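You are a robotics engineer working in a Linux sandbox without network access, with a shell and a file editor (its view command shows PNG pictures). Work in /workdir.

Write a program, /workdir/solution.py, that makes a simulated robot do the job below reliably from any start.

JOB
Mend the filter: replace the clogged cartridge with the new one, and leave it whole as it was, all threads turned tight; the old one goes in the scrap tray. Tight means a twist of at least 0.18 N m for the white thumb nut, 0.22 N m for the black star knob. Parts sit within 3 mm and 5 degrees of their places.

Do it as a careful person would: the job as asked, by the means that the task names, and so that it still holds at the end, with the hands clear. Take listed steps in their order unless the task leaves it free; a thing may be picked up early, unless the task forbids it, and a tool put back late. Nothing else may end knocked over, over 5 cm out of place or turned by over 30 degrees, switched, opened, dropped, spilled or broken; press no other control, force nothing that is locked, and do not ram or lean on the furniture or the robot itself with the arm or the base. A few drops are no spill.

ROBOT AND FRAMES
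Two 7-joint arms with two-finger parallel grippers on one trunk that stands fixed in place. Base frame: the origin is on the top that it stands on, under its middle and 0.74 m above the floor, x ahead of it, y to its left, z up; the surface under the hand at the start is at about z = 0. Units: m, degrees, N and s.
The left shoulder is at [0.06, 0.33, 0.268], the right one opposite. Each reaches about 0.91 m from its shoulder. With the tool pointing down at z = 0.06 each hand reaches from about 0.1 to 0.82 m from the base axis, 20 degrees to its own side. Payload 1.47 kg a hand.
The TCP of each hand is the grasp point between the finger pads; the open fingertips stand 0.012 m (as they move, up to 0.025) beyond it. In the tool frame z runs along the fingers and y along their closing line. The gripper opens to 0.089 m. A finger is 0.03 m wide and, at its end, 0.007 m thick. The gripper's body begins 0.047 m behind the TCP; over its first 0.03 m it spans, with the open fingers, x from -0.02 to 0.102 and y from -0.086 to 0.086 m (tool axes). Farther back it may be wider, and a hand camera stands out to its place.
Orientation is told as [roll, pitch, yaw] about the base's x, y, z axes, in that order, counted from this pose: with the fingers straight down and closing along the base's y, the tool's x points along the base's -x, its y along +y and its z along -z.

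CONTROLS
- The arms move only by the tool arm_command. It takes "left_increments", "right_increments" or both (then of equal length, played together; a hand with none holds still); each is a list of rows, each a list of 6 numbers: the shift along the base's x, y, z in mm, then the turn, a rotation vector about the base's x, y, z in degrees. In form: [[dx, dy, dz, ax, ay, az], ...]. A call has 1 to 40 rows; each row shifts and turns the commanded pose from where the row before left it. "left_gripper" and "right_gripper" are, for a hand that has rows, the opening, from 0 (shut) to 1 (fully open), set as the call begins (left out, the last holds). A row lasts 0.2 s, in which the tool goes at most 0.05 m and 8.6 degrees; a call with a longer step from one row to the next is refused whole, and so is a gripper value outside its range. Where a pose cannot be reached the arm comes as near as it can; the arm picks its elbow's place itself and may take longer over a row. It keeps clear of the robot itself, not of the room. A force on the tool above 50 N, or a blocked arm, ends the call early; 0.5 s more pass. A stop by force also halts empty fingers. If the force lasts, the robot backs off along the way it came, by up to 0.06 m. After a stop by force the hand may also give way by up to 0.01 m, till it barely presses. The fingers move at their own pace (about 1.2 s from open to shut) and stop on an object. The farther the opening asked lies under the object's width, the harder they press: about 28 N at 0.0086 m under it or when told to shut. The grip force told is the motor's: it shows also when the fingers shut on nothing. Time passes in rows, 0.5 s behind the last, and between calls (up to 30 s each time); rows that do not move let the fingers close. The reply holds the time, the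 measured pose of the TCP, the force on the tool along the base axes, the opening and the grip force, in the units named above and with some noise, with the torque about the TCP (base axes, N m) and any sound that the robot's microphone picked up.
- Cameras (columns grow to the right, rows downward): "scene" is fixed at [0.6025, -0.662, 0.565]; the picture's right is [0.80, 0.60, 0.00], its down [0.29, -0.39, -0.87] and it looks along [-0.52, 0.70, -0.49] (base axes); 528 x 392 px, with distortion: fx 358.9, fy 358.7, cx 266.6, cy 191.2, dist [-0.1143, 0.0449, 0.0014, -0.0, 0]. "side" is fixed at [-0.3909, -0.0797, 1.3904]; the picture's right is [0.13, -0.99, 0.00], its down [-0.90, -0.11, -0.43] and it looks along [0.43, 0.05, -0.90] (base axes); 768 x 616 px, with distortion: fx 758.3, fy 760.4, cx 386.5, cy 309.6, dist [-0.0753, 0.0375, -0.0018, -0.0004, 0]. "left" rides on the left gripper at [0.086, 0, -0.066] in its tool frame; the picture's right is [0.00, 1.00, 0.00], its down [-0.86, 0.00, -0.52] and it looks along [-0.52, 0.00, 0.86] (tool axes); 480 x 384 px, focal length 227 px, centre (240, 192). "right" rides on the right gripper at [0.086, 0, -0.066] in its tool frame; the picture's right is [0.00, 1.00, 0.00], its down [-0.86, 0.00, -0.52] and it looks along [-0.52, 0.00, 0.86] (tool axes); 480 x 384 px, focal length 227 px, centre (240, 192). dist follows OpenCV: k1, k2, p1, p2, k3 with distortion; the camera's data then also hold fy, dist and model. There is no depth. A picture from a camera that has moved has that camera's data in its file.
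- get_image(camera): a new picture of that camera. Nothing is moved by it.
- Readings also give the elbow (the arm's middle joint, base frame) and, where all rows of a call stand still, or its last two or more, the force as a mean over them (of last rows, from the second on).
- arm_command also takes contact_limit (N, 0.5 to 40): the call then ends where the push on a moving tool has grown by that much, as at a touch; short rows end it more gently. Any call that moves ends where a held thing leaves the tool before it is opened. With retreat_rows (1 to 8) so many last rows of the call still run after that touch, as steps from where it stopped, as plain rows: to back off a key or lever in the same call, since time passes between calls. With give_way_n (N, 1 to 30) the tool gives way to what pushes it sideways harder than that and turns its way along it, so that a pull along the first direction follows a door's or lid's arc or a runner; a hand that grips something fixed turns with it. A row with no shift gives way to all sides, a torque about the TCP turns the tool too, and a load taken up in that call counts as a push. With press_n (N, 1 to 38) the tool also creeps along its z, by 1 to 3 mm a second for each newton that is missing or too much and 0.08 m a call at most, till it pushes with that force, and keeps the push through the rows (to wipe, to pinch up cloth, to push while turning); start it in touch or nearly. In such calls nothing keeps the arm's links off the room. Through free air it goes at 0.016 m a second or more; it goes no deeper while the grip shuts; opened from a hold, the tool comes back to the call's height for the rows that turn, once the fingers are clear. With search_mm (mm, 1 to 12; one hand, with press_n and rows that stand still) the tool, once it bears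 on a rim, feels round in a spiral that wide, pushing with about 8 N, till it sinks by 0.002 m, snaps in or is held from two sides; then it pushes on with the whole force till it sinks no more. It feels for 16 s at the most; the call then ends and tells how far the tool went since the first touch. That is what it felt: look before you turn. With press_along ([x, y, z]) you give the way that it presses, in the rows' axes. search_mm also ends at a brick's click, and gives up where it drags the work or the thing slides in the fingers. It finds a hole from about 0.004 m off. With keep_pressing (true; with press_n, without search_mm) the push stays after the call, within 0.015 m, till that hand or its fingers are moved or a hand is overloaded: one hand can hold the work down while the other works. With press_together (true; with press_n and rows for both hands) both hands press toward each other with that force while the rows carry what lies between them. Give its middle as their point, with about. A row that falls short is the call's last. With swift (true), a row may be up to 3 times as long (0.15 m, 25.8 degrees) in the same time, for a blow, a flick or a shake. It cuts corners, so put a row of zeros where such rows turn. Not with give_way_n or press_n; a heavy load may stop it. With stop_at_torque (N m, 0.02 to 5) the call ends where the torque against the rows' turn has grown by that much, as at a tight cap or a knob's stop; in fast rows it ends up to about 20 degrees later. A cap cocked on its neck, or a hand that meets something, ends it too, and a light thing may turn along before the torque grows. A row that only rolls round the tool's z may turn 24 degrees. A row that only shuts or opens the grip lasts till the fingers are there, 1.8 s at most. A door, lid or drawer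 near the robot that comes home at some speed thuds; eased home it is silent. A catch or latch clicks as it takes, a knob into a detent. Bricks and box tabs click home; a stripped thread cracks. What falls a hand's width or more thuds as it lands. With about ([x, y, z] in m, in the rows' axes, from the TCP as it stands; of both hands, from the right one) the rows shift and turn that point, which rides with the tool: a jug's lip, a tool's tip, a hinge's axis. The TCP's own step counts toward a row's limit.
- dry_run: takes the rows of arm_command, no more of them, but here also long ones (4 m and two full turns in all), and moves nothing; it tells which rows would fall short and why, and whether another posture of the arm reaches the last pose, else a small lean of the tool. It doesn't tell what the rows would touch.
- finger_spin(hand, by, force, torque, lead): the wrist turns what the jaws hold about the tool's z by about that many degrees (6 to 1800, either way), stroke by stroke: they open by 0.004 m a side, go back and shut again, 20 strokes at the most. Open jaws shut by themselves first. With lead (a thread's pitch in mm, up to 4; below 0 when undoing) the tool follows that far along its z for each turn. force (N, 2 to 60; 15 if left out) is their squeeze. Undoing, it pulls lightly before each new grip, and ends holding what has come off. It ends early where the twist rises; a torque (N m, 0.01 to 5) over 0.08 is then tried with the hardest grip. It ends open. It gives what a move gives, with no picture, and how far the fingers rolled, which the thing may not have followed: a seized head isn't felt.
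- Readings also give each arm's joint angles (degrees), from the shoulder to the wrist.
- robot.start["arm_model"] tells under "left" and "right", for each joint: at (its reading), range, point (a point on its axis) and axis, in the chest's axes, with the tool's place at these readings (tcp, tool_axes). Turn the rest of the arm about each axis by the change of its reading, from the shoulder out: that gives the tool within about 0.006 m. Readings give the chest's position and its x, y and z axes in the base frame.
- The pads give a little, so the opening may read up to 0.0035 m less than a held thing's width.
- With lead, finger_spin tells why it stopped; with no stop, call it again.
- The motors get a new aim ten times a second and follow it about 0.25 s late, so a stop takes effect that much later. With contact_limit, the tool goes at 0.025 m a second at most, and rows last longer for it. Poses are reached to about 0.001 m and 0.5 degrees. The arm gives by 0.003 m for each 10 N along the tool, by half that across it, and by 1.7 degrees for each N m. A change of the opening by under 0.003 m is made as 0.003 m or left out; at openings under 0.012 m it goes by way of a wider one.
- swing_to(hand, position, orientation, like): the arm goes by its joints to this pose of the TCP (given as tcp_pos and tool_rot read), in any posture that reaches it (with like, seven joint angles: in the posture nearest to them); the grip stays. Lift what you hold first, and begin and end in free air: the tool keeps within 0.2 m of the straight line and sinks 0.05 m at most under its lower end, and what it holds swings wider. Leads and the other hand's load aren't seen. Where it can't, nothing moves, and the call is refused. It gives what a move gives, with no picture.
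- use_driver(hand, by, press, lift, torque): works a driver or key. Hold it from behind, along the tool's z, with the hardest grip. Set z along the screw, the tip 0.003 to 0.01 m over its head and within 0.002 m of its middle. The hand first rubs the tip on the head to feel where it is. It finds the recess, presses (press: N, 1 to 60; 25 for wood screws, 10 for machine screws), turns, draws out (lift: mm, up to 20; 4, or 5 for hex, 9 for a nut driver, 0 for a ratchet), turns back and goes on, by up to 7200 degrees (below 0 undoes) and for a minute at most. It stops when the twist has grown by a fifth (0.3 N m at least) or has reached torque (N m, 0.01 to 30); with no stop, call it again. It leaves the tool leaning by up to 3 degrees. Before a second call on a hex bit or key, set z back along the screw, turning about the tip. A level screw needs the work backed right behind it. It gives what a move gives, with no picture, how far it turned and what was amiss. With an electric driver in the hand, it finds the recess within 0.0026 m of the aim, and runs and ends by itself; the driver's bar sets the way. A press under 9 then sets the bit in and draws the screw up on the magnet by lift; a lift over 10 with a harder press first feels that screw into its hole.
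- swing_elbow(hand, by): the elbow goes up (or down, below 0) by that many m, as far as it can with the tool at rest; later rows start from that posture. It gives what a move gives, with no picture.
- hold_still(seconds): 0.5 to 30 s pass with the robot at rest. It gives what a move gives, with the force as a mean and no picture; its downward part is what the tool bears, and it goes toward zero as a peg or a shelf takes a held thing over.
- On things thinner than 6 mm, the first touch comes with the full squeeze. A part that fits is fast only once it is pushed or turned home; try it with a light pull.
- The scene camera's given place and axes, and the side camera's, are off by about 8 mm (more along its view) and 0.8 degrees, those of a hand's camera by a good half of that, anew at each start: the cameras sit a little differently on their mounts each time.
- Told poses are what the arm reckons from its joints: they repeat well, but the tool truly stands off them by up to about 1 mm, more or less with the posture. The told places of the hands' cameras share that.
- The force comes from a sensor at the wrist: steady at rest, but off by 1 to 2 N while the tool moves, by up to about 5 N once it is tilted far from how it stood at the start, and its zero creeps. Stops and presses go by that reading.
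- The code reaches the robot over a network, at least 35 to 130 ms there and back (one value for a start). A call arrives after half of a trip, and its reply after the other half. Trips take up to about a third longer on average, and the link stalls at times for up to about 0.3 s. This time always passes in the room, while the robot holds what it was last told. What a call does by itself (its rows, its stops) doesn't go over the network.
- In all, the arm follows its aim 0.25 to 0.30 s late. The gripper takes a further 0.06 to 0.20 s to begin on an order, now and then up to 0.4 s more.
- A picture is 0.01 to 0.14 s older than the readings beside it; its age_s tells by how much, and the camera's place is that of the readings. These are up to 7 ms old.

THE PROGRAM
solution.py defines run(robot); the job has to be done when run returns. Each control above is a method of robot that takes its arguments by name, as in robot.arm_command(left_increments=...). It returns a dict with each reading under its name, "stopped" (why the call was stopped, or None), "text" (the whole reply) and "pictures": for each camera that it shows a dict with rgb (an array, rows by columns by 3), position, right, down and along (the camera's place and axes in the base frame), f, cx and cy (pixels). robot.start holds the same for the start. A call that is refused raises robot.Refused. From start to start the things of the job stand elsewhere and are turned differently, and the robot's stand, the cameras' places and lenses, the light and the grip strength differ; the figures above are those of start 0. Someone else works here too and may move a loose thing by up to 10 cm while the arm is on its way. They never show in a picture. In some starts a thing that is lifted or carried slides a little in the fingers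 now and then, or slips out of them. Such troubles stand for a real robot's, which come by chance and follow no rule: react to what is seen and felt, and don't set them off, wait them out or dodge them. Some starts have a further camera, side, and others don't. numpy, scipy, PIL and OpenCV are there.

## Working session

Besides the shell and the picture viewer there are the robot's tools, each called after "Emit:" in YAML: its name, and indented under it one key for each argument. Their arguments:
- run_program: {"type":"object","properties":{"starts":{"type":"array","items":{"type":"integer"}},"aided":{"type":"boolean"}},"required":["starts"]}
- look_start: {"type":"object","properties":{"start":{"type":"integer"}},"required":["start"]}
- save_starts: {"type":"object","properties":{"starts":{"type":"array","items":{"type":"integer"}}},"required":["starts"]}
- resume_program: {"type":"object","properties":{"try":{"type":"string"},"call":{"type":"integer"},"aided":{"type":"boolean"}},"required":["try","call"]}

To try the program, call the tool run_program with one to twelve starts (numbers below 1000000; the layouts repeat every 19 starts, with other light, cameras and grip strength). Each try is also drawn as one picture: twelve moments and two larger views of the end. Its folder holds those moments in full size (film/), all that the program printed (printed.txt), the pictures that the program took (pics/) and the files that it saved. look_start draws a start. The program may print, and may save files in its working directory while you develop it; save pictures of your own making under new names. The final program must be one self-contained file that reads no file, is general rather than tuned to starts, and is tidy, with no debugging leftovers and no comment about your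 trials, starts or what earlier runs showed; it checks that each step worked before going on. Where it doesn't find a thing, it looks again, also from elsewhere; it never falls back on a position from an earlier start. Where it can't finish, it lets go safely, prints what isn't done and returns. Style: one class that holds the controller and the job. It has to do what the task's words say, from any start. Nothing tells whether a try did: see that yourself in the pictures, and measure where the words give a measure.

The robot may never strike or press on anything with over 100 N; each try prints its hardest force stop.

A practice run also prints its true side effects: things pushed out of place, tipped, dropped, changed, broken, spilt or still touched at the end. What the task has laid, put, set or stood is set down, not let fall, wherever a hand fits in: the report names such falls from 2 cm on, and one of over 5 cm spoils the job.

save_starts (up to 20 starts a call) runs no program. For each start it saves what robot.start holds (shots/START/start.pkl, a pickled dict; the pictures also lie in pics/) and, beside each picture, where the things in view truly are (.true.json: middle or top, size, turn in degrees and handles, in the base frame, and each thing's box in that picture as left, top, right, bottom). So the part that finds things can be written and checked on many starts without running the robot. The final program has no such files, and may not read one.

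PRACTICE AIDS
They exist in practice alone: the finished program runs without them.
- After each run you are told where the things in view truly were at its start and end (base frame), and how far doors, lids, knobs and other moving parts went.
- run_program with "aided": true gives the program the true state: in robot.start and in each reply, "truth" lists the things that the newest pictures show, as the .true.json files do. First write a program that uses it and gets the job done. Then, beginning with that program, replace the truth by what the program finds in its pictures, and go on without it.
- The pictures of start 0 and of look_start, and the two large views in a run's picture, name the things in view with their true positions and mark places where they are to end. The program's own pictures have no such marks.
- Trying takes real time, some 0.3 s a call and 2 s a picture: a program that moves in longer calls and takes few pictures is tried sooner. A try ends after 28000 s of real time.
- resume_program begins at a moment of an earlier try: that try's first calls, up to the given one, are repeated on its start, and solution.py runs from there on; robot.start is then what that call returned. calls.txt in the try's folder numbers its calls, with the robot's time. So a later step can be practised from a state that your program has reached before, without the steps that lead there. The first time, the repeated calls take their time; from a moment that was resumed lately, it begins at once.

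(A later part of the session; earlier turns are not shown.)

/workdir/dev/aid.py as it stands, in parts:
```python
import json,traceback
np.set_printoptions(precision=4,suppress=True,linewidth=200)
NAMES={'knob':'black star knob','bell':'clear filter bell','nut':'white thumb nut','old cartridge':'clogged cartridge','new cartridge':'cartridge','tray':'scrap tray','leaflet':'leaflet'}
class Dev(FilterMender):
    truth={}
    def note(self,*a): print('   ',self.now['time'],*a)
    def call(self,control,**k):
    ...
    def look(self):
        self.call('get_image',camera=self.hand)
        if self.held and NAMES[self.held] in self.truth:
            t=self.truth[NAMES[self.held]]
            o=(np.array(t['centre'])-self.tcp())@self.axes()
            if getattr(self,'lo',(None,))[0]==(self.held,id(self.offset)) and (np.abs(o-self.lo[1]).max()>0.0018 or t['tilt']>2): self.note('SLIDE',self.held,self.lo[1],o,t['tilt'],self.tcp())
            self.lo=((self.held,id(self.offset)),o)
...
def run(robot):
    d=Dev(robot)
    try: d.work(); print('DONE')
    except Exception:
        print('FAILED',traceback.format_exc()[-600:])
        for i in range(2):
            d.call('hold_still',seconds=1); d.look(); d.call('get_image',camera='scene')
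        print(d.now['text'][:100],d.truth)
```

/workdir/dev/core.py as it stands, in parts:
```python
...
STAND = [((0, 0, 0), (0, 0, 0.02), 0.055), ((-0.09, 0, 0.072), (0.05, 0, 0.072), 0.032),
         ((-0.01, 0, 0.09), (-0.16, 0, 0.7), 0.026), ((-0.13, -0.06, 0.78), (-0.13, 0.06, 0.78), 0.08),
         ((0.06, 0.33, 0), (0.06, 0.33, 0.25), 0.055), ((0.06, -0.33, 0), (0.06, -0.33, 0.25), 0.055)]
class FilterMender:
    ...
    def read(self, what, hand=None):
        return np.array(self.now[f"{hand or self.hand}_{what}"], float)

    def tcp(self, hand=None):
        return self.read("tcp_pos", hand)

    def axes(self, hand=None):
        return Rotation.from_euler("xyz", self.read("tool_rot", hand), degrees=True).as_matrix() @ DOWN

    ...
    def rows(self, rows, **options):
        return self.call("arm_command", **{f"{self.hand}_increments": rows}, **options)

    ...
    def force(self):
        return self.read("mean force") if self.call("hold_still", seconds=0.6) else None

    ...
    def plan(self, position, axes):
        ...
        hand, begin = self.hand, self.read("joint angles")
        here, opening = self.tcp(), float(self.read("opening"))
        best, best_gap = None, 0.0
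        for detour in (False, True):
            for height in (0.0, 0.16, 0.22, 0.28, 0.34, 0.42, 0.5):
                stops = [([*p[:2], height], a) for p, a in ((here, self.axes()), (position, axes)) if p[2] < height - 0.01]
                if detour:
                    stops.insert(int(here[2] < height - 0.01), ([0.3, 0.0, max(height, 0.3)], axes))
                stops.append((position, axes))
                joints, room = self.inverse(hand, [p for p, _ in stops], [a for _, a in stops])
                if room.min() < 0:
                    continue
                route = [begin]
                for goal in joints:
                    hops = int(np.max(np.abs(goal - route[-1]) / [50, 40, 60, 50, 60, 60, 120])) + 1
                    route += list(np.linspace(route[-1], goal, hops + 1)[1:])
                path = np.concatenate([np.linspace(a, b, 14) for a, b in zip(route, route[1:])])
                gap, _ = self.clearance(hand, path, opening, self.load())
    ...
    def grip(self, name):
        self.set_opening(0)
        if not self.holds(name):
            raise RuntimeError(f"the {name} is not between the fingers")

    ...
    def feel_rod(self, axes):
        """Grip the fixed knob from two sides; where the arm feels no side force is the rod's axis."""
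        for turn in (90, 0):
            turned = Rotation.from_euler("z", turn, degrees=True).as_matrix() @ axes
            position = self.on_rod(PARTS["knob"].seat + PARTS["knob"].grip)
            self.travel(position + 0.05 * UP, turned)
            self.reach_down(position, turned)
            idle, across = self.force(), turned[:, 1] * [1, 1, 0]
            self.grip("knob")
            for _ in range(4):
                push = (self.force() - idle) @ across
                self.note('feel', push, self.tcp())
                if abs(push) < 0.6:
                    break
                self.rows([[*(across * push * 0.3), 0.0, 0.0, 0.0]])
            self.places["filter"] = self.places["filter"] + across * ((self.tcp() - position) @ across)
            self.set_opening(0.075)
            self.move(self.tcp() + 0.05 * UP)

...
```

Emit:
run_program:
  starts: [0,1,4,9]
  aided: true

```text
start 0: the program ran to its end; ended at 32 s after 31 calls; force stops 0; side effects: none; picture: runs/023_start0/film.png
truly, at the start (base frame, m): cartridge middle [0.094, -0.097, 0.03], turned -177.0 degrees; clear filter bell middle [0.22, -0.03, 0.091], turned -90.0 degrees; white thumb nut middle [0.22, -0.03, 0.104], turned -90.0 degrees; black star knob middle [0.22, -0.03, 0.161], turned -90.0 degrees; clogged cartridge middle [0.22, -0.03, 0.064], turned -90.0 degrees; filter scrap top [0.24, 0.305, 0.004], turned -90.0 degrees; leaflet middle [0.468, -0.165, 0.133], turned -90.0 degrees
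truly, at the end (base frame, m): cartridge middle [0.094, -0.097, 0.03], turned -177.0 degrees; clear filter bell middle [0.22, -0.03, 0.091], turned -90.0 degrees; white thumb nut middle [0.22, -0.03, 0.104], turned -90.0 degrees; black star knob middle [0.22, -0.03, 0.161], turned -90.0 degrees; clogged cartridge middle [0.22, -0.03, 0.064], turned -90.0 degrees; filter scrap top [0.24, 0.305, 0.004], turned -90.0 degrees
2.6 use right None ('right',)
10.9 use right None ('left',)
FAILED ", line 546, in run
    try: d.work(); print('DONE')
         ~~~~~~^^
  File "solution.py", line 464, in work
    self.survey()
    ~~~~~~~~~~~^^
  File "solution.py", line 535, in survey
    self.places={'filter':self.foot('knob')*[1,1,0]+[0.001,-0.001,0],'tray':self.foot('tray'),'new cartridge':self.foot('new cartridge')}
                                                                            ~~~~~~~~~^^^^^^^^
  File "solution.py", line 511, in foot
    t=self.truth[NAMES[name]]; return np.array([*t['centre'][:2],t['foot_top_z'][0]])
      ~~~~~~~~~~^^^^^^^^^^^^^
KeyError: 'scrap tray'

taken {'cartridge': {'name': 'cartridge', 'centre': [0.094, -0.097, 0.03], 'size': [0.056, 0.056, 0.06], 'yaw': -177.0, 'tilt': 0, 'foot_top_z': [0.0, 0.06]}, 'clear filter bell': {'name': 'clear filter bell', 'centre': [0.22, -0.03, 0.091], 'size': [0.086, 0.086, 0.113], 'yaw': -90.0, 'tilt': 0, 'foot_top_z': [0.034, 0.147]}, 'white thumb nut': {'name': 'white thumb nut', 'centre': [0.22, -0.03, 0.104], 'size': [0.04, 0.04, 0.02], 'yaw': -90.0, 'tilt': 0, 'foot_top_z': [0.094, 0.114]}, 'black star knob': {'name': 'black star knob', 'centre': [0.22, -0.03, 0.161], 'size': [0.038, 0.038, 0.028], 'yaw': -90.0, 'tilt': 0, 'foot_top_z': [0.147, 0.175]}, 'clogged cartridge': {'name': 'clogged cartridge',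 'centre': [0.22, -0.03, 0.064], 'size': [0.056, 0.056, 0.06], 'yaw': -90.0, 'tilt': 0, 'foot_top_z': [0.034, 0.094]}, 'filter scrap': {'name': 'filter scrap', 'top': [0.24, 0.305, 0.004], 'size': [0.124, 0.124], 'yaw': -90.0}, 'leaflet': {'name': 'leaflet', 'centre': [0.468, -0.165, 0.133], 'size': [0.42, 0.193, 0.265], 'yaw': -90.0, 'tilt': 0, 'foot_top_z': [0.0, 0.265]}}

start 1: the program ran to its end; ended at 515 s after 128 calls; force stops 0; side effects: filter nut is still touched; picture: runs/023_start1/film.png
truly, at the start (base frame, m): cartridge middle [0.256, -0.177, 0.03], turned 70.0 degrees; clear filter bell middle [0.22, -0.03, 0.091], turned -90.0 degrees; white thumb nut middle [0.22, -0.03, 0.104], turned -90.0 degrees; black star knob middle [0.22, -0.03, 0.161], turned -90.0 degrees; clogged cartridge middle [0.22, -0.03, 0.064], turned -90.0 degrees; filter scrap top [0.24, 0.305, 0.004], turned -90.0 degrees; leaflet middle [0.481, -0.262, 0.133], turned -86.0 degrees; scrap tray middle [0.24, 0.305, 0.015], turned -90.0 degrees
truly, at the end (base frame, m): cartridge middle [0.256, -0.177, 0.03], turned 70.0 degrees; clear filter bell middle [0.295, 0.12, 0.057], turned -60.0 degrees; white thumb nut middle [0.156, -0.11, 0.216], turned -155.0 degrees; black star knob middle [0.395, 0.07, 0.014], turned 134.0 degrees; clogged cartridge middle [0.22, -0.03, 0.064], turned -90.0 degrees; filter scrap top [0.24, 0.305, 0.004], turned -90.0 degrees; leaflet middle [0.481, -0.262, 0.133], turned -86.0 degrees
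ake_off left None ('nut',)
    502.8 finger_spin STOPPED it has come off its thread and is still held
507.6 set_down left nut (array([ 0.0698, -0.1551,  0.    ]),)
REFUSED swing_to {'hand': 'left', 'position': [0.0697569087815181, -0.1551068601082986, 0.0925], 'orientation': [0.0, 0.0, 130.0], 'like': [88.85101745970857, 13.836989426477292, 0.0, 123.74290439412945, 0.0027399441794638026, 42.42075332795006, 38.85692027396135]} it found no way there; nothing moved
FAILED                  orientation=angles.tolist(), like=joints.tolist())["stopped"]
                        ^^^^^^^^^^^^^^^^^^^^^^^^^^^^^^^^^^^^^^^^^^^^^^^^^^
  File "solution.py", line 491, in call
    try: r=super().call(control,**k)
           ~~~~~~~~~~~~^^^^^^^^^^^^^
  File "solution.py", line 54, in call
    reply = getattr(self.robot, control)(**arguments)
           ~~~~~~~~~~~~^^
Refused: it found no way there; nothing moved

    513.2 SLIDE nut [-0.0001  0.001   0.0225] [0.0008 0.0002 0.0222] 11 [ 0.1576 -0.1069  0.2379]
    514.9 SLIDE nut [0.0008 0.0002 0.0222] [0.0008 0.0002 0.0222] 11 [ 0.1576 -0.1069  0.2379]
taken {'cartridge': {'name': 'cartridge', 'centre': [0.256, -0.177, 0.03], 'size': [0.056, 0.056, 0.06], 'yaw': 70.0, 'tilt': 0, 'foot_top_z': [0.0, 0.06]}, 'clear filter bell': {'name': 'clear filter bell', 'centre': [0.295, 0.12, 0.057], 'size': [0.086, 0.086, 0.113], 'yaw': -60.0, 'tilt': 0, 'foot_top_z': [0.0, 0.113]}, 'white thumb nut': {'name': 'white thumb nut', 'centre': [0.156, -0.11, 0.216], 'size': [0.04, 0.04, 0.02], 'yaw': -155.0, 'tilt': 11, 'foot_top_z': [0.201, 0.231]}, 'black star knob': {'name': 'black star knob', 'centre': [0.395, 0.07, 0.014], 'size': [0.038, 0.038, 0.028], 'yaw': 134.0, 'tilt': 0, 'foot_top_z': [0.0, 0.028]}, 'clogged cartridge': {'name': 'clogged cartridge',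 'centre': [0.22, -0.03, 0.064], 'size': [0.056, 0.056, 0.06], 'yaw': -90.0, 'tilt': 0, 'foot_top_z': [0.034, 0.094]}, 'filter scrap': {'name': 'filter scrap', 'top': [0.24, 0.305, 0.004], 'size': [0.124, 0.124], 'yaw': -90.0}, 'leaflet': {'name': 'leaflet', 'centre': [0.481, -0.262, 0.133], 'size': [0.42, 0.193, 0.265], 'yaw': -86.0, 'tilt': 0, 'foot_top_z': [0.0, 0.265]}, 'scrap tray': {'name': 'scrap tray', 'centre': [0.24, 0.305, 0.015], 'size': [0.13, 0.13, 0.03], 'yaw': -90.0, 'tilt': 0, 'foot_top_z': [0.0, 0.03]}}

start 4: the program ran to its end; ended at 1030 s after 278 calls; force stops 0; side effects: none; picture: runs/023_start4/film.png
truly, at the start (base frame, m): cartridge middle [0.248, 0.069, 0.03], turned 3.0 degrees; clear filter bell middle [0.177, -0.064, 0.091], turned 135.0 degrees; white thumb nut middle [0.177, -0.064, 0.104], turned 135.0 degrees; black star knob middle [0.177, -0.064, 0.161], turned 135.0 degrees; clogged cartridge middle [0.177, -0.064, 0.064], turned 135.0 degrees; filter scrap top [0.4, -0.315, 0.004], turned 135.0 degrees; scrap tray middle [0.4, -0.315, 0.015], turned 135.0 degrees
truly, at the end (base frame, m): cartridge middle [0.176, -0.063, 0.064], turned -97.0 degrees; clear filter bell middle [0.177, -0.063, 0.091], turned 133.0 degrees; white thumb nut middle [0.177, -0.064, 0.104], turned 110.0 degrees; black star knob middle [0.177, -0.064, 0.161], turned -91.0 degrees; clogged cartridge middle [0.401, -0.316, 0.034], turned -115.0 degrees; filter scrap top [0.4, -0.315, 0.004], turned 135.0 degrees
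E old cartridge [0.0073 0.0004 0.0199] [ 0.0085 -0.0015  0.0217] 0 [ 0.4035 -0.3131  0.1168]
    551.5 in hand old cartridge [ 0.0008 -0.0015  0.002 ] 0
    555.2 set down [-0.0003  0.0001 -0.0021]
564.3 use left None ('left',)
564.3 pick_up left None ('new cartridge',)
581.9 put_on left new cartridge ()
    585.2 in hand new cartridge [ 0.0003  0.0002 -0.0004] 0
    596.0 put on new cartridge [-0.0003  0.0003 -0.0006] [ 0.01 -0.2   0.77] stopped in row 7 (left hand): the force on the tool changed by as much as was asked; the commanded pose now lies on the row's line, as far along as the tool got
599.9 use left None ('left',)
599.9 pick_up left None ('nut',)
614.0 put_on left nut ()
    616.7 in hand nut [-0.0001  0.     -0.0005] 0
    624.9 put on nut [ 0.0002  0.0001 -0.0009] [ 0.09 -0.28  0.51] stopped in row 4 (left hand): the force on the tool changed by as much as was asked; the commanded pose now lies on the row's line, as far along as the tool got
    690.3 spin None 1050.0 [ 0.1767 -0.0631  0.1279]
    752.2 spin None 900.0 [ 0.1766 -0.0639  0.1254]
    787.2 finger_spin STOPPED the twist at the wrist rose to the torque asked for
    787.2 spin the twist at the wrist rose to the torque asked for 206.0 [ 0.177 -0.064  0.124]
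790.6 pick_up left None ('bell',)
    797.9 TRUTH CHANGE clear filter bell [0.452, 0.036, 0.057] [0.478, -0.049, 0.057] 0
    799.4 MOVED bell [0.452 0.036 0.   ] [ 0.478 -0.049  0.   ]
811.4 put_on left bell ()
    814.3 in hand bell [-0.0003  0.     -0.0004] 0
    825.2 put on bell [ 0.0004 -0.0004  0.    ] [-0.24 -0.03  1.35] stopped in row 7 (left hand): the force on the tool changed by as much as was asked; the commanded pose now lies on the row's line, as far along as the tool got
828.5 pick_up left None ('knob',)
    832.0 swing off [ 53.  18.   0. 113.   0.  48.   3.] [ 52.1  18.2   1.  113.3  -0.6  48.6   3.4] 0.002042833831285556
841.5 put_on left knob ()
    844.9 in hand knob [-0.0004 -0.0001  0.0003] 1
    852.6 put on knob [ 0.0001 -0.0003  0.0004] [ 0.06 -0.1   0.54] stopped in row 1 (left hand): the force on the tool changed by as much as was asked; the commanded pose now lies on the row's line, as far along as the tool got
    920.8 spin None 1060.0 [ 0.1773 -0.0628  0.1836]
    986.9 spin None 890.0 [ 0.1771 -0.064   0.1822]
    1023.3 finger_spin STOPPED the twist at the wrist rose to the torque asked for
    1023.3 spin the twist at the wrist rose to the torque asked for 231.0 [ 0.1769 -0.0638  0.1815]
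DONE

start 9: the program ran to its end; ended at 33 s after 32 calls; force stops 0; side effects: none; picture: runs/023_start9/film.png
truly, at the start (base frame, m): cartridge middle [0.336, -0.159, 0.03], turned 90.0 degrees; clear filter bell middle [0.247, -0.078, 0.091], turned -45.0 degrees; white thumb nut middle [0.247, -0.078, 0.104], turned -45.0 degrees; black star knob middle [0.247, -0.078, 0.161], turned -45.0 degrees; clogged cartridge middle [0.247, -0.078, 0.064], turned -45.0 degrees; filter scrap top [0.025, 0.173, 0.004], turned -45.0 degrees; leaflet middle [0.489, 0.025, 0.133], turned -37.0 degrees
truly, at the end (base frame, m): cartridge middle [0.336, -0.159, 0.03], turned 90.0 degrees; clear filter bell middle [0.247, -0.078, 0.091], turned -45.0 degrees; white thumb nut middle [0.247, -0.078, 0.104], turned -45.0 degrees; black star knob middle [0.247, -0.078, 0.161], turned -45.0 degrees; clogged cartridge middle [0.247, -0.078, 0.064], turned -45.0 degrees; filter scrap top [0.025, 0.173, 0.004], turned -45.0 degrees
2.4 use right None ('right',)
11.8 use right None ('left',)
FAILED ", line 546, in run
    try: d.work(); print('DONE')
         ~~~~~~^^
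  File "solution.py", line 464, in work
    self.survey()
    ~~~~~~~~~~~^^
  File "solution.py", line 535, in survey
    self.places={'filter':self.foot('knob')*[1,1,0]+[0.001,-0.001,0],'tray':self.foot('tray'),'new cartridge':self.foot('new cartridge')}
                                                                            ~~~~~~~~~^^^^^^^^
  File "solution.py", line 511, in foot
    t=self.truth[NAMES[name]]; return np.array([*t['centre'][:2],t['foot_top_z'][0]])
      ~~~~~~~~~~^^^^^^^^^^^^^
KeyError: 'scrap tray'

taken {'cartridge': {'name': 'cartridge', 'centre': [0.336, -0.159, 0.03], 'size': [0.056, 0.056, 0.06], 'yaw': 90.0, 'tilt': 0, 'foot_top_z': [0.0, 0.06]}, 'clear filter bell': {'name': 'clear filter bell', 'centre': [0.247, -0.078, 0.091], 'size': [0.086, 0.086, 0.113], 'yaw': -45.0, 'tilt': 0, 'foot_top_z': [0.034, 0.147]}, 'white thumb nut': {'name': 'white thumb nut', 'centre': [0.247, -0.078, 0.104], 'size': [0.04, 0.04, 0.02], 'yaw': -45.0, 'tilt': 0, 'foot_top_z': [0.094, 0.114]}, 'black star knob': {'name': 'black star knob', 'centre': [0.247, -0.078, 0.161], 'size': [0.038, 0.038, 0.028], 'yaw': -45.0, 'tilt': 0, 'foot_top_z': [0.147, 0.175]}, 'clogged cartridge': {'name': 'clogged cartridge', 'centre': [0.247, -0.078, 0.064], 'size': [0.056, 0.056, 0.06], 'yaw': -45.0, 'tilt': 0, 'foot_top_z': [0.034, 0.094]}, 'filter scrap': {'name': 'filter scrap', 'top': [0.025, 0.173, 0.004], 'size': [0.124, 0.124], 'yaw': -45.0}, 'leaflet': {'name': 'leaflet', 'centre': [0.489, 0.025, 0.133], 'size': [0.42, 0.193, 0.265], 'yaw': -37.0, 'tilt': 0, 'foot_top_z': [0.0, 0.265]}}
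```

View /workdir/runs/023_start4/film.png

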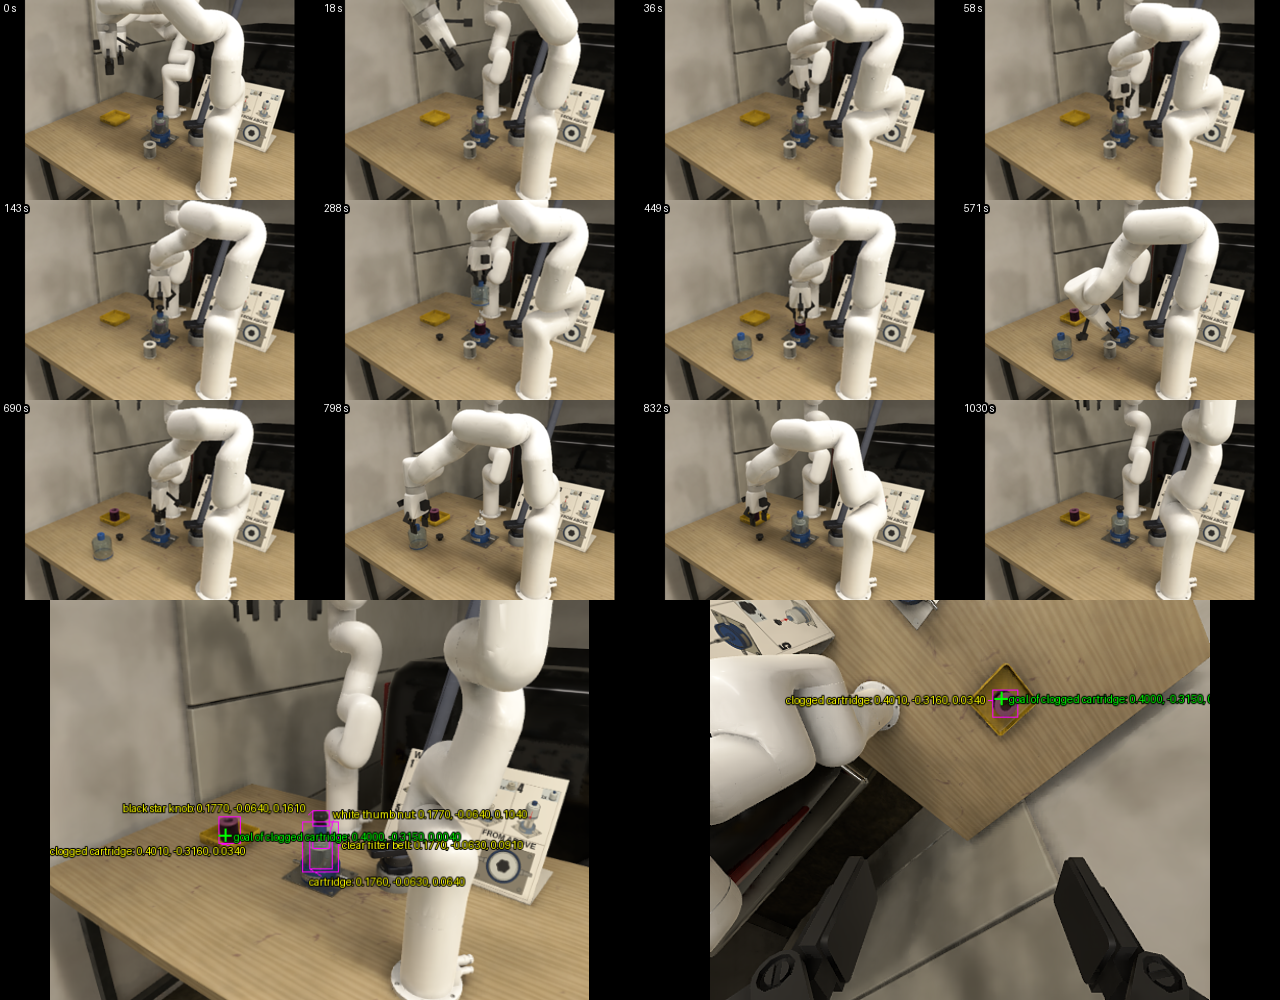

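```bash
cd /workdir; cut -c1-200 runs/023_start4/printed.txt | head -50; ls runs/023_start4/
```

```text
2.5 use right None ('right',)
11.2 use right None ('left',)
    29.2 {'filter': array([ 0.178, -0.065,  0.   ]), 'tray': array([ 0.4  , -0.315,  0.   ]), 'new cartridge': array([0.248, 0.069, 0.   ])} None
29.2 use left None ('left',)
29.2 take_off left None ('knob',)
    45.7 feel -5.220337165443478 [ 0.1779 -0.0634  0.181 ]
    47.7 feel -0.26577398996456164 [ 0.1778 -0.0633  0.181 ]
    63.0 feel 2.5049715054483057 [ 0.1769 -0.0636  0.1796]
    65.0 feel 0.6835226226355292 [ 0.1769 -0.0636  0.1796]
    67.1 feel 0.13843188071092777 [ 0.1769 -0.0636  0.1796]
    255.6 finger_spin STOPPED it has come off its thread and is still held
258.3 set_down left knob (array([ 0.3769, -0.0886,  0.    ]),)
    263.5 in hand knob [ 0.0002  0.0002 -0.0007] 0
    267.0 set down [-0.0001 -0.0004  0.0005]
270.2 take_off left None ('bell',)
288.5 set_down left bell (array([0.4519, 0.0364, 0.    ]),)
    293.9 in hand bell [-0.0004  0.0001  0.0008] 0
    297.4 set down [ 0.0009 -0.0006  0.0008]
300.2 take_off left None ('nut',)
    509.1 finger_spin STOPPED it has come off its thread and is still held
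514.0 set_down left nut (array([ 0.2269, -0.2136,  0.    ]),)
    520.1 in hand nut [-0.001   0.0005 -0.0008] 1
    523.6 set down [-0.0003 -0.0004 -0.0004]
526.8 take_off left None ('old cartridge',)
546.0 set_down left old cartridge (array([ 0.4  , -0.315,  0.004]),)
    551.5 swing off [52. 65.  0. 41. 34. 76. 83.] [51.8 64.6  1.  40.9 33.2 75.6 83.4] 0.0022821789781918827
    551.5 SLIDE old cartridge [0.0073 0.0004 0.0199] [ 0.0085 -0.0015  0.0217] 0 [ 0.4035 -0.3131  0.1168]
    551.5 in hand old cartridge [ 0.0008 -0.0015  0.002 ] 0
    555.2 set down [-0.0003  0.0001 -0.0021]
564.3 use left None ('left',)
564.3 pick_up left None ('new cartridge',)
581.9 put_on left new cartridge ()
    585.2 in hand new cartridge [ 0.0003  0.0002 -0.0004] 0
    596.0 put on new cartridge [-0.0003  0.0003 -0.0006] [ 0.01 -0.2   0.77] stopped in row 7 (left hand): the force on the tool changed by as much as was asked; the commanded pose now lies on the row
599.9 use left None ('left',)
599.9 pick_up left None ('nut',)
614.0 put_on left nut ()
    616.7 in hand nut [-0.0001  0.     -0.0005] 0
    624.9 put on nut [ 0.0002  0.0001 -0.0009] [ 0.09 -0.28  0.51] stopped in row 4 (left hand): the force on the tool changed by as much as was asked; the commanded pose now lies on the row's line, a
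    690.3 spin None 1050.0 [ 0.1767 -0.0631  0.1279]
    752.2 spin None 900.0 [ 0.1766 -0.0639  0.1254]
    787.2 finger_spin STOPPED the twist at the wrist rose to the torque asked for
    787.2 spin the twist at the wrist rose to the torque asked for 206.0 [ 0.177 -0.064  0.124]
790.6 pick_up left None ('bell',)
    797.9 TRUTH CHANGE clear filter bell [0.452, 0.036, 0.057] [0.478, -0.049, 0.057] 0
    799.4 MOVED bell [0.452 0.036 0.   ] [ 0.478 -0.049  0.   ]
811.4 put_on left bell ()
    814.3 in hand bell [-0.0003  0.     -0.0004] 0
    825.2 put on bell [ 0.0004 -0.0004  0.    ] [-0.24 -0.03  1.35] stopped in row 7 (left hand): the force on the tool changed by as much as was asked; the commanded pose now lies on the row's line, 
828.5 pick_up left None ('knob',)
calls.txt
film
film.png
log.jsonl
pics
printed.txt
solution.py
```

```bash
cd /workdir; python3 - <<'EOF'
s=open('dev/core.py').read()
s=s.replace('''((-0.01, 0, 0.09), (-0.16, 0, 0.7), 0.026), ((-0.13, -0.06, 0.78), (-0.13, 0.06, 0.78), 0.08),''','''((-0.01, 0, 0.09), (-0.07, 0, 0.33), 0.03), ((-0.07, 0, 0.33), (-0.15, 0, 0.78), 0.08),''')
s=s.replace('''            idle, across = self.force(), turned[:, 1] * [1, 1, 0]
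            self.grip("knob")
            for _ in range(4):
                push = (self.force() - idle) @ across
                self.note('feel', push, self.tcp())
                if abs(push) < 0.6:
                    break
                self.rows([[*(across * push * 0.3), 0.0, 0.0, 0.0]])
''','''            self.grip("knob")
            self.look()
            across = turned[:, 1] * [1, 1, 0]
''')
s=s.replace('''                stops.append((position, axes))
''','''                if abs(begin[2]) > 15:
                    stops.insert(0, (here, self.axes()))
                stops.append((position, axes))
''')
open('dev/core.py','w').write(s)
s=open('dev/aid.py').read()
s=s.replace("    def note(self,*a): print('   ',self.now['time'],*a)","    def note(self,*a): print('   ',self.now['time'],*a)")
s=s.replace("import json,traceback","import json,traceback,builtins\nLOG=open('notes.txt','w',buffering=1)\ndef print(*a): builtins.print(*a,file=LOG)")
s=s.replace("        t=self.truth[NAMES[name]]; return","        if name=='tray': return np.array([*self.truth['filter scrap']['top'][:2],0])\n        t=self.truth[NAMES[name]]; return")
s=s.replace("print('DONE')","print('DONE'); builtins.print('DONE')")
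s=s.replace("print(d.now['text'][:100],d.truth)","print([(t['name'],t.get('centre'),t.get('tilt')) for t in d.truth.values()])")
open('dev/aid.py','w').write(s)
EOF
cat dev/core.py dev/aid.py > solution.py
```

```text
(no output)
```

Emit:
run_program:
  starts: [0,1,3,5,6,7,8,9,10,11,12,13]
  aided: true

```text
start 0: the program ran to its end; ended at 288 s after 92 calls; force stops 0; side effects: none; picture: runs/024_start0/film.png
truly, at the start (base frame, m): cartridge middle [0.094, -0.097, 0.03], turned -177.0 degrees; clear filter bell middle [0.22, -0.03, 0.091], turned -90.0 degrees; white thumb nut middle [0.22, -0.03, 0.104], turned -90.0 degrees; black star knob middle [0.22, -0.03, 0.161], turned -90.0 degrees; clogged cartridge middle [0.22, -0.03, 0.064], turned -90.0 degrees; filter scrap top [0.24, 0.305, 0.004], turned -90.0 degrees; leaflet middle [0.468, -0.165, 0.133], turned -90.0 degrees
truly, at the end (base frame, m): cartridge middle [0.094, -0.097, 0.03], turned -177.0 degrees; clear filter bell middle [0.645, 0.473, 0.042], turned -37.0 degrees; white thumb nut middle [0.22, -0.03, 0.104], turned -90.0 degrees; black star knob middle [0.245, -0.23, 0.014], turned 94.0 degrees; clogged cartridge middle [0.22, -0.03, 0.064], turned -90.0 degrees; filter scrap top [0.24, 0.305, 0.004], turned -90.0 degrees; scrap tray middle [0.24, 0.305, 0.015], turned -90.0 degrees; leaflet middle [0.468, -0.165, 0.133], turned -90.0 degrees

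start 1: the program ran to its end; ended at 1016 s after 283 calls; force stops 0; side effects: none; picture: runs/024_start1/film.png
truly, at the start (base frame, m): cartridge middle [0.256, -0.177, 0.03], turned 70.0 degrees; clear filter bell middle [0.22, -0.03, 0.091], turned -90.0 degrees; white thumb nut middle [0.22, -0.03, 0.104], turned -90.0 degrees; black star knob middle [0.22, -0.03, 0.161], turned -90.0 degrees; clogged cartridge middle [0.22, -0.03, 0.064], turned -90.0 degrees; filter scrap top [0.24, 0.305, 0.004], turned -90.0 degrees; leaflet middle [0.481, -0.262, 0.133], turned -86.0 degrees; scrap tray middle [0.24, 0.305, 0.015], turned -90.0 degrees
truly, at the end (base frame, m): cartridge middle [0.22, -0.03, 0.064], turned 70.0 degrees; clear filter bell middle [0.22, -0.03, 0.091], turned -89.0 degrees; white thumb nut middle [0.22, -0.03, 0.104], turned 68.0 degrees; black star knob middle [0.22, -0.03, 0.161], turned 60.0 degrees; clogged cartridge middle [0.24, 0.305, 0.034], turned -70.0 degrees; filter scrap top [0.24, 0.305, 0.004], turned -90.0 degrees
DONE

start 3: the program ran to its end; ended at 285 s after 89 calls; force stops 0; side effects: none; picture: runs/024_start3/film.png
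truly, at the start (base frame, m): cartridge middle [0.182, -0.316, 0.03], turned 140.0 degrees; clear filter bell middle [0.22, -0.03, 0.091], turned -90.0 degrees; white thumb nut middle [0.22, -0.03, 0.104], turned -90.0 degrees; black star knob middle [0.22, -0.03, 0.161], turned -90.0 degrees; clogged cartridge middle [0.22, -0.03, 0.064], turned -90.0 degrees; filter scrap top [0.24, 0.305, 0.004], turned -90.0 degrees; leaflet middle [0.462, -0.34, 0.133], turned -108.0 degrees; scrap tray middle [0.24, 0.305, 0.015], turned -90.0 degrees
truly, at the end (base frame, m): cartridge middle [0.182, -0.316, 0.03], turned 140.0 degrees; clear filter bell middle [0.219, -0.03, 0.091], turned -88.0 degrees; white thumb nut middle [0.22, -0.03, 0.104], turned -90.0 degrees; black star knob middle [0.42, 0.02, 0.014], turned 125.0 degrees; clogged cartridge middle [0.22, -0.03, 0.064], turned -90.0 degrees; filter scrap top [0.24, 0.305, 0.004], turned -90.0 degrees; scrap tray middle [0.24, 0.305, 0.015], turned -90.0 degrees; leaflet middle [0.462, -0.34, 0.133], turned -108.0 degrees

start 5: the program ran to its end; ended at 296 s after 94 calls; force stops 0; side effects: filter bell is still touched; picture: runs/024_start5/film.png
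truly, at the start (base frame, m): cartridge middle [0.215, -0.269, 0.03], turned -119.0 degrees; clear filter bell middle [0.22, -0.03, 0.091], turned -90.0 degrees; white thumb nut middle [0.22, -0.03, 0.104], turned -90.0 degrees; black star knob middle [0.22, -0.03, 0.161], turned -90.0 degrees; clogged cartridge middle [0.22, -0.03, 0.064], turned -90.0 degrees; filter scrap top [0.24, 0.305, 0.004], turned -90.0 degrees; leaflet middle [0.479, -0.108, 0.133], turned -94.0 degrees; scrap tray middle [0.24, 0.305, 0.015], turned -90.0 degrees
truly, at the end (base frame, m): cartridge middle [0.215, -0.269, 0.03], turned -119.0 degrees; clear filter bell middle [0.22, -0.029, 0.244], turned -90.0 degrees; white thumb nut middle [0.22, -0.03, 0.104], turned -90.0 degrees; black star knob middle [0.294, 0.12, 0.014], turned 93.0 degrees; clogged cartridge middle [0.22, -0.03, 0.064], turned -90.0 degrees; filter scrap top [0.24, 0.305, 0.004], turned -90.0 degrees; leaflet middle [0.479, -0.108, 0.133], turned -94.0 degrees; scrap tray middle [0.24, 0.305, 0.015], turned -90.0 degrees

start 6: the program ran to its end; ended at 1000 s after 275 calls; force stops 0; side effects: none; picture: runs/024_start6/film.png
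truly, at the start (base frame, m): cartridge middle [0.255, -0.208, 0.03], turned -50.0 degrees; clear filter bell middle [0.22, -0.03, 0.091], turned -90.0 degrees; white thumb nut middle [0.22, -0.03, 0.104], turned -90.0 degrees; black star knob middle [0.22, -0.03, 0.161], turned -90.0 degrees; clogged cartridge middle [0.22, -0.03, 0.064], turned -90.0 degrees; filter scrap top [0.24, 0.305, 0.004], turned -90.0 degrees; leaflet middle [0.464, -0.34, 0.133], turned -82.0 degrees; scrap tray middle [0.24, 0.305, 0.015], turned -90.0 degrees
truly, at the end (base frame, m): cartridge middle [0.22, -0.031, 0.064], turned -70.0 degrees; clear filter bell middle [0.22, -0.031, 0.091], turned -89.0 degrees; white thumb nut middle [0.22, -0.03, 0.104], turned 77.0 degrees; black star knob middle [0.22, -0.03, 0.161], turned 59.0 degrees; clogged cartridge middle [0.24, 0.304, 0.034], turned -50.0 degrees; filter scrap top [0.24, 0.305, 0.004], turned -90.0 degrees
DONE

start 7: the program ran to its end; ended at 1040 s after 279 calls; force stops 0; side effects: none; picture: runs/024_start7/film.png
truly, at the start (base frame, m): cartridge middle [0.193, -0.249, 0.03], turned -59.0 degrees; clear filter bell middle [0.22, -0.03, 0.091], turned -90.0 degrees; white thumb nut middle [0.22, -0.03, 0.104], turned -90.0 degrees; black star knob middle [0.22, -0.03, 0.161], turned -90.0 degrees; clogged cartridge middle [0.22, -0.03, 0.064], turned -90.0 degrees; filter scrap top [0.24, 0.305, 0.004], turned -90.0 degrees; leaflet middle [0.481, -0.198, 0.133], turned -96.0 degrees
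truly, at the end (base frame, m): cartridge middle [0.22, -0.03, 0.064], turned -118.0 degrees; clear filter bell middle [0.22, -0.031, 0.091], turned 151.0 degrees; white thumb nut middle [0.22, -0.03, 0.104], turned 61.0 degrees; black star knob middle [0.22, -0.03, 0.161], turned 50.0 degrees; clogged cartridge middle [0.239, 0.305, 0.034], turned -29.0 degrees; filter scrap top [0.24, 0.305, 0.004], turned -90.0 degrees
DONE

start 8: the program ran to its end; ended at 1029 s after 290 calls; force stops 0; side effects: none; picture: runs/024_start8/film.png
truly, at the start (base frame, m): cartridge middle [0.265, -0.12, 0.03], turned -121.0 degrees; clear filter bell middle [0.22, 0.02, 0.091], turned -90.0 degrees; white thumb nut middle [0.22, 0.02, 0.104], turned -90.0 degrees; black star knob middle [0.22, 0.02, 0.161], turned -90.0 degrees; clogged cartridge middle [0.22, 0.02, 0.064], turned -90.0 degrees; filter scrap top [0.24, 0.355, 0.004], turned -90.0 degrees; leaflet middle [0.493, -0.199, 0.133], turned -104.0 degrees; scrap tray middle [0.24, 0.355, 0.015], turned -90.0 degrees
truly, at the end (base frame, m): cartridge middle [0.22, 0.019, 0.064], turned -91.0 degrees; clear filter bell middle [0.22, 0.019, 0.091], turned 166.0 degrees; white thumb nut middle [0.22, 0.02, 0.104], turned 81.0 degrees; black star knob middle [0.22, 0.02, 0.161], turned 66.0 degrees; clogged cartridge middle [0.24, 0.355, 0.034], turned -60.0 degrees; filter scrap top [0.24, 0.355, 0.004], turned -90.0 degrees
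DONE

start 9: the program ran to its end; ended at 6 s after 11 calls; force stops 0; side effects: none; picture: runs/024_start9/film.png
truly, at the start (base frame, m): cartridge middle [0.336, -0.159, 0.03], turned 90.0 degrees; clear filter bell middle [0.247, -0.078, 0.091], turned -45.0 degrees; white thumb nut middle [0.247, -0.078, 0.104], turned -45.0 degrees; black star knob middle [0.247, -0.078, 0.161], turned -45.0 degrees; clogged cartridge middle [0.247, -0.078, 0.064], turned -45.0 degrees; filter scrap top [0.025, 0.173, 0.004], turned -45.0 degrees; leaflet middle [0.489, 0.025, 0.133], turned -37.0 degrees
truly, at the end (base frame, m): cartridge middle [0.336, -0.159, 0.03], turned 90.0 degrees; clear filter bell middle [0.247, -0.078, 0.091], turned -45.0 degrees; white thumb nut middle [0.247, -0.078, 0.104], turned -45.0 degrees; black star knob middle [0.247, -0.078, 0.161], turned -45.0 degrees; clogged cartridge middle [0.247, -0.078, 0.064], turned -45.0 degrees; filter scrap top [0.025, 0.173, 0.004], turned -45.0 degrees

start 10: the program ran to its end; ended at 7 s after 12 calls; force stops 0; side effects: none; picture: runs/024_start10/film.png
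truly, at the start (base frame, m): cartridge middle [0.328, -0.203, 0.03], turned 8.0 degrees; clear filter bell middle [0.247, -0.078, 0.091], turned -45.0 degrees; white thumb nut middle [0.247, -0.078, 0.104], turned -45.0 degrees; black star knob middle [0.247, -0.078, 0.161], turned -45.0 degrees; clogged cartridge middle [0.247, -0.078, 0.064], turned -45.0 degrees; filter scrap top [0.025, 0.173, 0.004], turned -45.0 degrees; leaflet middle [0.481, -0.04, 0.133], turned -54.0 degrees
truly, at the end (base frame, m): cartridge middle [0.328, -0.203, 0.03], turned 8.0 degrees; clear filter bell middle [0.247, -0.078, 0.091], turned -45.0 degrees; white thumb nut middle [0.247, -0.078, 0.104], turned -45.0 degrees; black star knob middle [0.247, -0.078, 0.161], turned -45.0 degrees; clogged cartridge middle [0.247, -0.078, 0.064], turned -45.0 degrees; filter scrap top [0.025, 0.173, 0.004], turned -45.0 degrees; leaflet middle [0.481, -0.04, 0.133], turned -54.0 degrees

start 11: the program ran to its end; ended at 1034 s after 277 calls; force stops 0; side effects: none; picture: runs/024_start11/film.png
truly, at the start (base frame, m): cartridge middle [0.271, -0.145, 0.03], turned -101.0 degrees; clear filter bell middle [0.22, -0.03, 0.091], turned -90.0 degrees; white thumb nut middle [0.22, -0.03, 0.104], turned -90.0 degrees; black star knob middle [0.22, -0.03, 0.161], turned -90.0 degrees; clogged cartridge middle [0.22, -0.03, 0.064], turned -90.0 degrees; filter scrap top [0.24, 0.305, 0.004], turned -90.0 degrees; leaflet middle [0.504, -0.178, 0.133], turned -103.0 degrees; scrap tray middle [0.24, 0.305, 0.015], turned -90.0 degrees
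truly, at the end (base frame, m): cartridge middle [0.22, -0.03, 0.064], turned -112.0 degrees; clear filter bell middle [0.22, -0.03, 0.091], turned -150.0 degrees; white thumb nut middle [0.22, -0.03, 0.104], turned 82.0 degrees; black star knob middle [0.22, -0.03, 0.161], turned 59.0 degrees; clogged cartridge middle [0.24, 0.305, 0.034], turned -80.0 degrees; filter scrap top [0.24, 0.305, 0.004], turned -90.0 degrees
DONE

start 12: the program ran to its end; ended at 609 s after 196 calls; force stops 0; side effects: none; picture: runs/024_start12/film.png
truly, at the start (base frame, m): cartridge middle [0.282, -0.193, 0.03], turned -70.0 degrees; clear filter bell middle [0.22, -0.03, 0.091], turned -90.0 degrees; white thumb nut middle [0.22, -0.03, 0.104], turned -90.0 degrees; black star knob middle [0.22, -0.03, 0.161], turned -90.0 degrees; clogged cartridge middle [0.22, -0.03, 0.064], turned -90.0 degrees; filter scrap top [0.24, 0.305, 0.004], turned -90.0 degrees; leaflet middle [0.459, -0.321, 0.133], turned -97.0 degrees
truly, at the end (base frame, m): cartridge middle [0.22, -0.03, 0.064], turned 155.0 degrees; clear filter bell middle [0.344, 0.12, 0.057], turned -57.0 degrees; white thumb nut middle [0.17, 0.184, 0.01], turned 87.0 degrees; black star knob middle [0.419, 0.02, 0.014], turned 122.0 degrees; clogged cartridge middle [0.239, 0.305, 0.034], turned -60.0 degrees; filter scrap top [0.24, 0.305, 0.004], turned -90.0 degrees; scrap tray middle [0.24, 0.305, 0.015], turned -90.0 degrees

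start 13: the program ran to its end; ended at 6 s after 11 calls; force stops 0; side effects: none; picture: runs/024_start13/film.png
truly, at the start (base frame, m): cartridge middle [0.358, -0.32, 0.03], turned -16.0 degrees; clear filter bell middle [0.247, -0.078, 0.091], turned -45.0 degrees; white thumb nut middle [0.247, -0.078, 0.104], turned -45.0 degrees; black star knob middle [0.247, -0.078, 0.161], turned -45.0 degrees; clogged cartridge middle [0.247, -0.078, 0.064], turned -45.0 degrees; filter scrap top [0.025, 0.173, 0.004], turned -45.0 degrees; leaflet middle [0.565, -0.059, 0.133], turned -61.0 degrees
truly, at the end (base frame, m): cartridge middle [0.358, -0.32, 0.03], turned -16.0 degrees; clear filter bell middle [0.247, -0.078, 0.091], turned -45.0 degrees; white thumb nut middle [0.247, -0.078, 0.104], turned -45.0 degrees; black star knob middle [0.247, -0.078, 0.161], turned -45.0 degrees; clogged cartridge middle [0.247, -0.078, 0.064], turned -45.0 degrees; filter scrap top [0.025, 0.173, 0.004], turned -45.0 degrees
```

```bash
cd /workdir; for s in 0 3 5 9 12; do echo "== $s"; tail -n 22 runs/024_start$s/notes.txt | grep -v '^  *\(File\|~\|\^\)' | cut -c1-240; done; grep -h "SLIDE\|CHANGE\|MOVED\|search\|EXTRA\|swing off" runs/024_start{1,6,7,8,11}/notes.txt | cut -c1-200
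```

```text
== 0
30.6 use left None ('left',)
30.6 take_off left None ('knob',)
    243.5 finger_spin STOPPED it has come off its thread and is still held
246.1 set_down left knob (array([ 0.2453, -0.2301,  0.    ]),)
    259.8 in hand knob [-0.0005  0.0001  0.0008] 0
    263.3 set down [-0.0004  0.0002  0.0012]
266.1 take_off left None ('bell',)
281.7 set_down left bell (array([0.4203, 0.1699, 0.    ]),)
    284.2 swing_to STOPPED stopped (left hand): the held thing left the tool; the commanded pose is now the measured one
    284.2 EXTRA [('heard', 'thud, thud')]
FAILED elf.now['time'],n,self.hand,self.held,a[:1]); return getattr(FilterMender,n)(self,*a)
    self.travel(foot - axes @ self.offset + 0.06 * UP, axes)
    raise RuntimeError(f"the arm was stopped on its way: {stopped}")
RuntimeError: the arm was stopped on its way: stopped (left hand): the held thing left the tool; the commanded pose is now the measured one

    285.8 SLIDE bell [0.0003 0.0003 0.064 ] [-0.0216 -0.3764  0.2369] 89 [0.4207 0.171  0.2802]
    287.5 SLIDE bell [-0.0216 -0.3764  0.2369] [-0.0216 -0.3764  0.2369] 89 [0.4207 0.171  0.2802]
[('cartridge', [0.094, -0.097, 0.03], 0), ('clear filter bell', [0.645, 0.473, 0.042], 89), ('white thumb nut', [0.22, -0.03, 0.104], 0), ('black star knob', [0.245, -0.23, 0.014], 0), ('clogged cartridge', [0.22, -0.03, 0.064], 0), ('filte
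== 3
32.7 use left None ('left',)
32.7 take_off left None ('knob',)
    242.8 finger_spin STOPPED it has come off its thread and is still held
245.5 set_down left knob (array([0.4202, 0.0198, 0.    ]),)
    261.0 in hand knob [-0.0007 -0.0003  0.0018] 0
    264.5 set down [ 0.0002 -0.     -0.0003]
267.6 take_off left None ('bell',)
    281.4 arm_command STOPPED stopped in row 3 (left hand): the held thing left the tool; the commanded pose is now the measured one
    281.4 SLIDE bell [ 0.0004 -0.0001  0.0635] [-0.0005  0.0019  0.1099] 0 [ 0.2206 -0.0293  0.2009]
FAILED DONE')
    self.take_off(name)
    print(self.now['time'],n,self.hand,self.held,a[:1]); return getattr(FilterMender,n)(self,*a)
    raise RuntimeError(f"the {name} does not lift off: {stopped}")
RuntimeError: the bell does not lift off: stopped in row 3 (left hand): the held thing left the tool; the commanded pose is now the measured one

[('cartridge', [0.182, -0.316, 0.03], 0), ('clear filter bell', [0.219, -0.03, 0.091], 0), ('white thumb nut', [0.22, -0.03, 0.104], 0), ('black star knob', [0.42, 0.02, 0.014], 0), ('clogged cartridge', [0.22, -0.03, 0.064], 0), ('filter s
== 5
    245.1 finger_spin STOPPED it has come off its thread and is still held
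247.7 set_down left knob (array([0.2951, 0.1199, 0.    ]),)
    264.1 in hand knob [-0.0004  0.0004  0.0014] 1
    267.5 set down [-0.0004 -0.0003  0.0011]
270.6 take_off left None ('bell',)
290.7 set_down left bell (array([ 0.0951, -0.1551,  0.    ]),)
REFUSED swing_to {'hand': 'left', 'position': [0.09513804728658004, -0.15510453406075, 0.27999999999999997], 'orientation': [1.2722218725854067e-14, 0.0, 130.0], 'like': [85.88369731069946, 1.6027947152760964, 0.0, 106.46816683422507, -0.00
FAILED                  orientation=angles.tolist(), like=joints.tolist())["stopped"]
    try: r=super().call(control,**k)
    reply = getattr(self.robot, control)(**arguments)
Refused: it found no way there; nothing moved

[('cartridge', [0.215, -0.269, 0.03], 0), ('clear filter bell', [0.22, -0.029, 0.244], 0), ('white thumb nut', [0.22, -0.03, 0.104], 0), ('black star knob', [0.294, 0.12, 0.014], 0), ('clogged cartridge', [0.22, -0.03, 0.064], 0), ('filter 
== 9
2.5 use right None ('right',)
FAILED int('DONE'); builtins.print('DONE')
    self.survey()
    self.travel([x,s*y,z],self.facing(float(s*yaw),-30)); self.look()
    for joints in self.plan(np.asarray(position), axes):
    raise RuntimeError("there is no free way for the arm")
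RuntimeError: there is no free way for the arm

[('cartridge', [0.336, -0.159, 0.03], 0), ('clear filter bell', [0.247, -0.078, 0.091], 0), ('white thumb nut', [0.247, -0.078, 0.104], 0), ('black star knob', [0.247, -0.078, 0.161], 0), ('clogged cartridge', [0.247, -0.078, 0.064], 0), ('
== 12
    600.7 EXTRA [('head pan, tilt', [12.0, 65.4])]
    603.3 EXTRA [('head pan, tilt', [12.0, 65.4])]
    603.3 TRUTH CHANGE white thumb nut [0.146, 0.095, 0.01] [0.17, 0.184, 0.01] 0
    604.9 EXTRA [('head pan, tilt', [12.0, 65.4])]
    604.9 MOVED nut [0.146 0.095 0.   ] [0.17  0.184 0.   ]
FAILED back (most recent call last):
    try: d.work(); print('DONE'); builtins.print('DONE')
    self.pick_up(name)
    print(self.now['time'],n,self.hand,self.held,a[:1]); return getattr(FilterMender,n)(self,*a)
    raise RuntimeError(f"the {name} cannot be reached")
RuntimeError: the nut cannot be reached

    606.5 EXTRA [('head pan, tilt', [12.0, 65.4])]
    608.3 EXTRA [('head pan, tilt', [12.0, 65.4])]
[('cartridge', [0.22, -0.03, 0.064], 0), ('clear filter bell', [0.344, 0.12, 0.057], 0), ('white thumb nut', [0.17, 0.184, 0.01], 0), ('black star knob', [0.419, 0.02, 0.014], 0), ('clogged cartridge', [0.239, 0.305, 0.034], 0), ('filter sc
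    618.4 EXTRA [('the left tool went since the first touch', [-0.0007, 0.0011, 0.0001])]
    618.4 search nut [-0.0008  0.001  -0.0005] stopped in row 3 (left hand): it sank and bears again, or is held from two sides; the commanded pose is now the measured one
    640.4 EXTRA [('the left tool went since the first touch', [-0.0007, 0.0011, 0.0002])]
    640.4 search nut [-0.0008  0.0015 -0.0006] stopped in row 3 (left hand): it sank and bears again, or is held from two sides; the commanded pose is now the measured one
    265.4 SLIDE knob [0.0009 0.     0.0218] [-0.002  -0.0001  0.0198] 1 [0.3707 0.1438 0.0928]
    633.8 EXTRA [('the left tool went since the first touch', [-0.0002, 0.0006, -0.0037])]
    633.8 search nut [-0.0005  0.0009 -0.0008] stopped in row 3 (left hand): it sank and bears again, or is held from two sides; the commanded pose is now the measured one
    828.2 EXTRA [('the left tool went since the first touch', [0.0005, 0.0, -0.0306])]
    828.2 search bell [-0.0001  0.0002  0.0008] stopped in row 3 (left hand): it sank and bears again, or is held from two sides; the commanded pose is now the measured one
```

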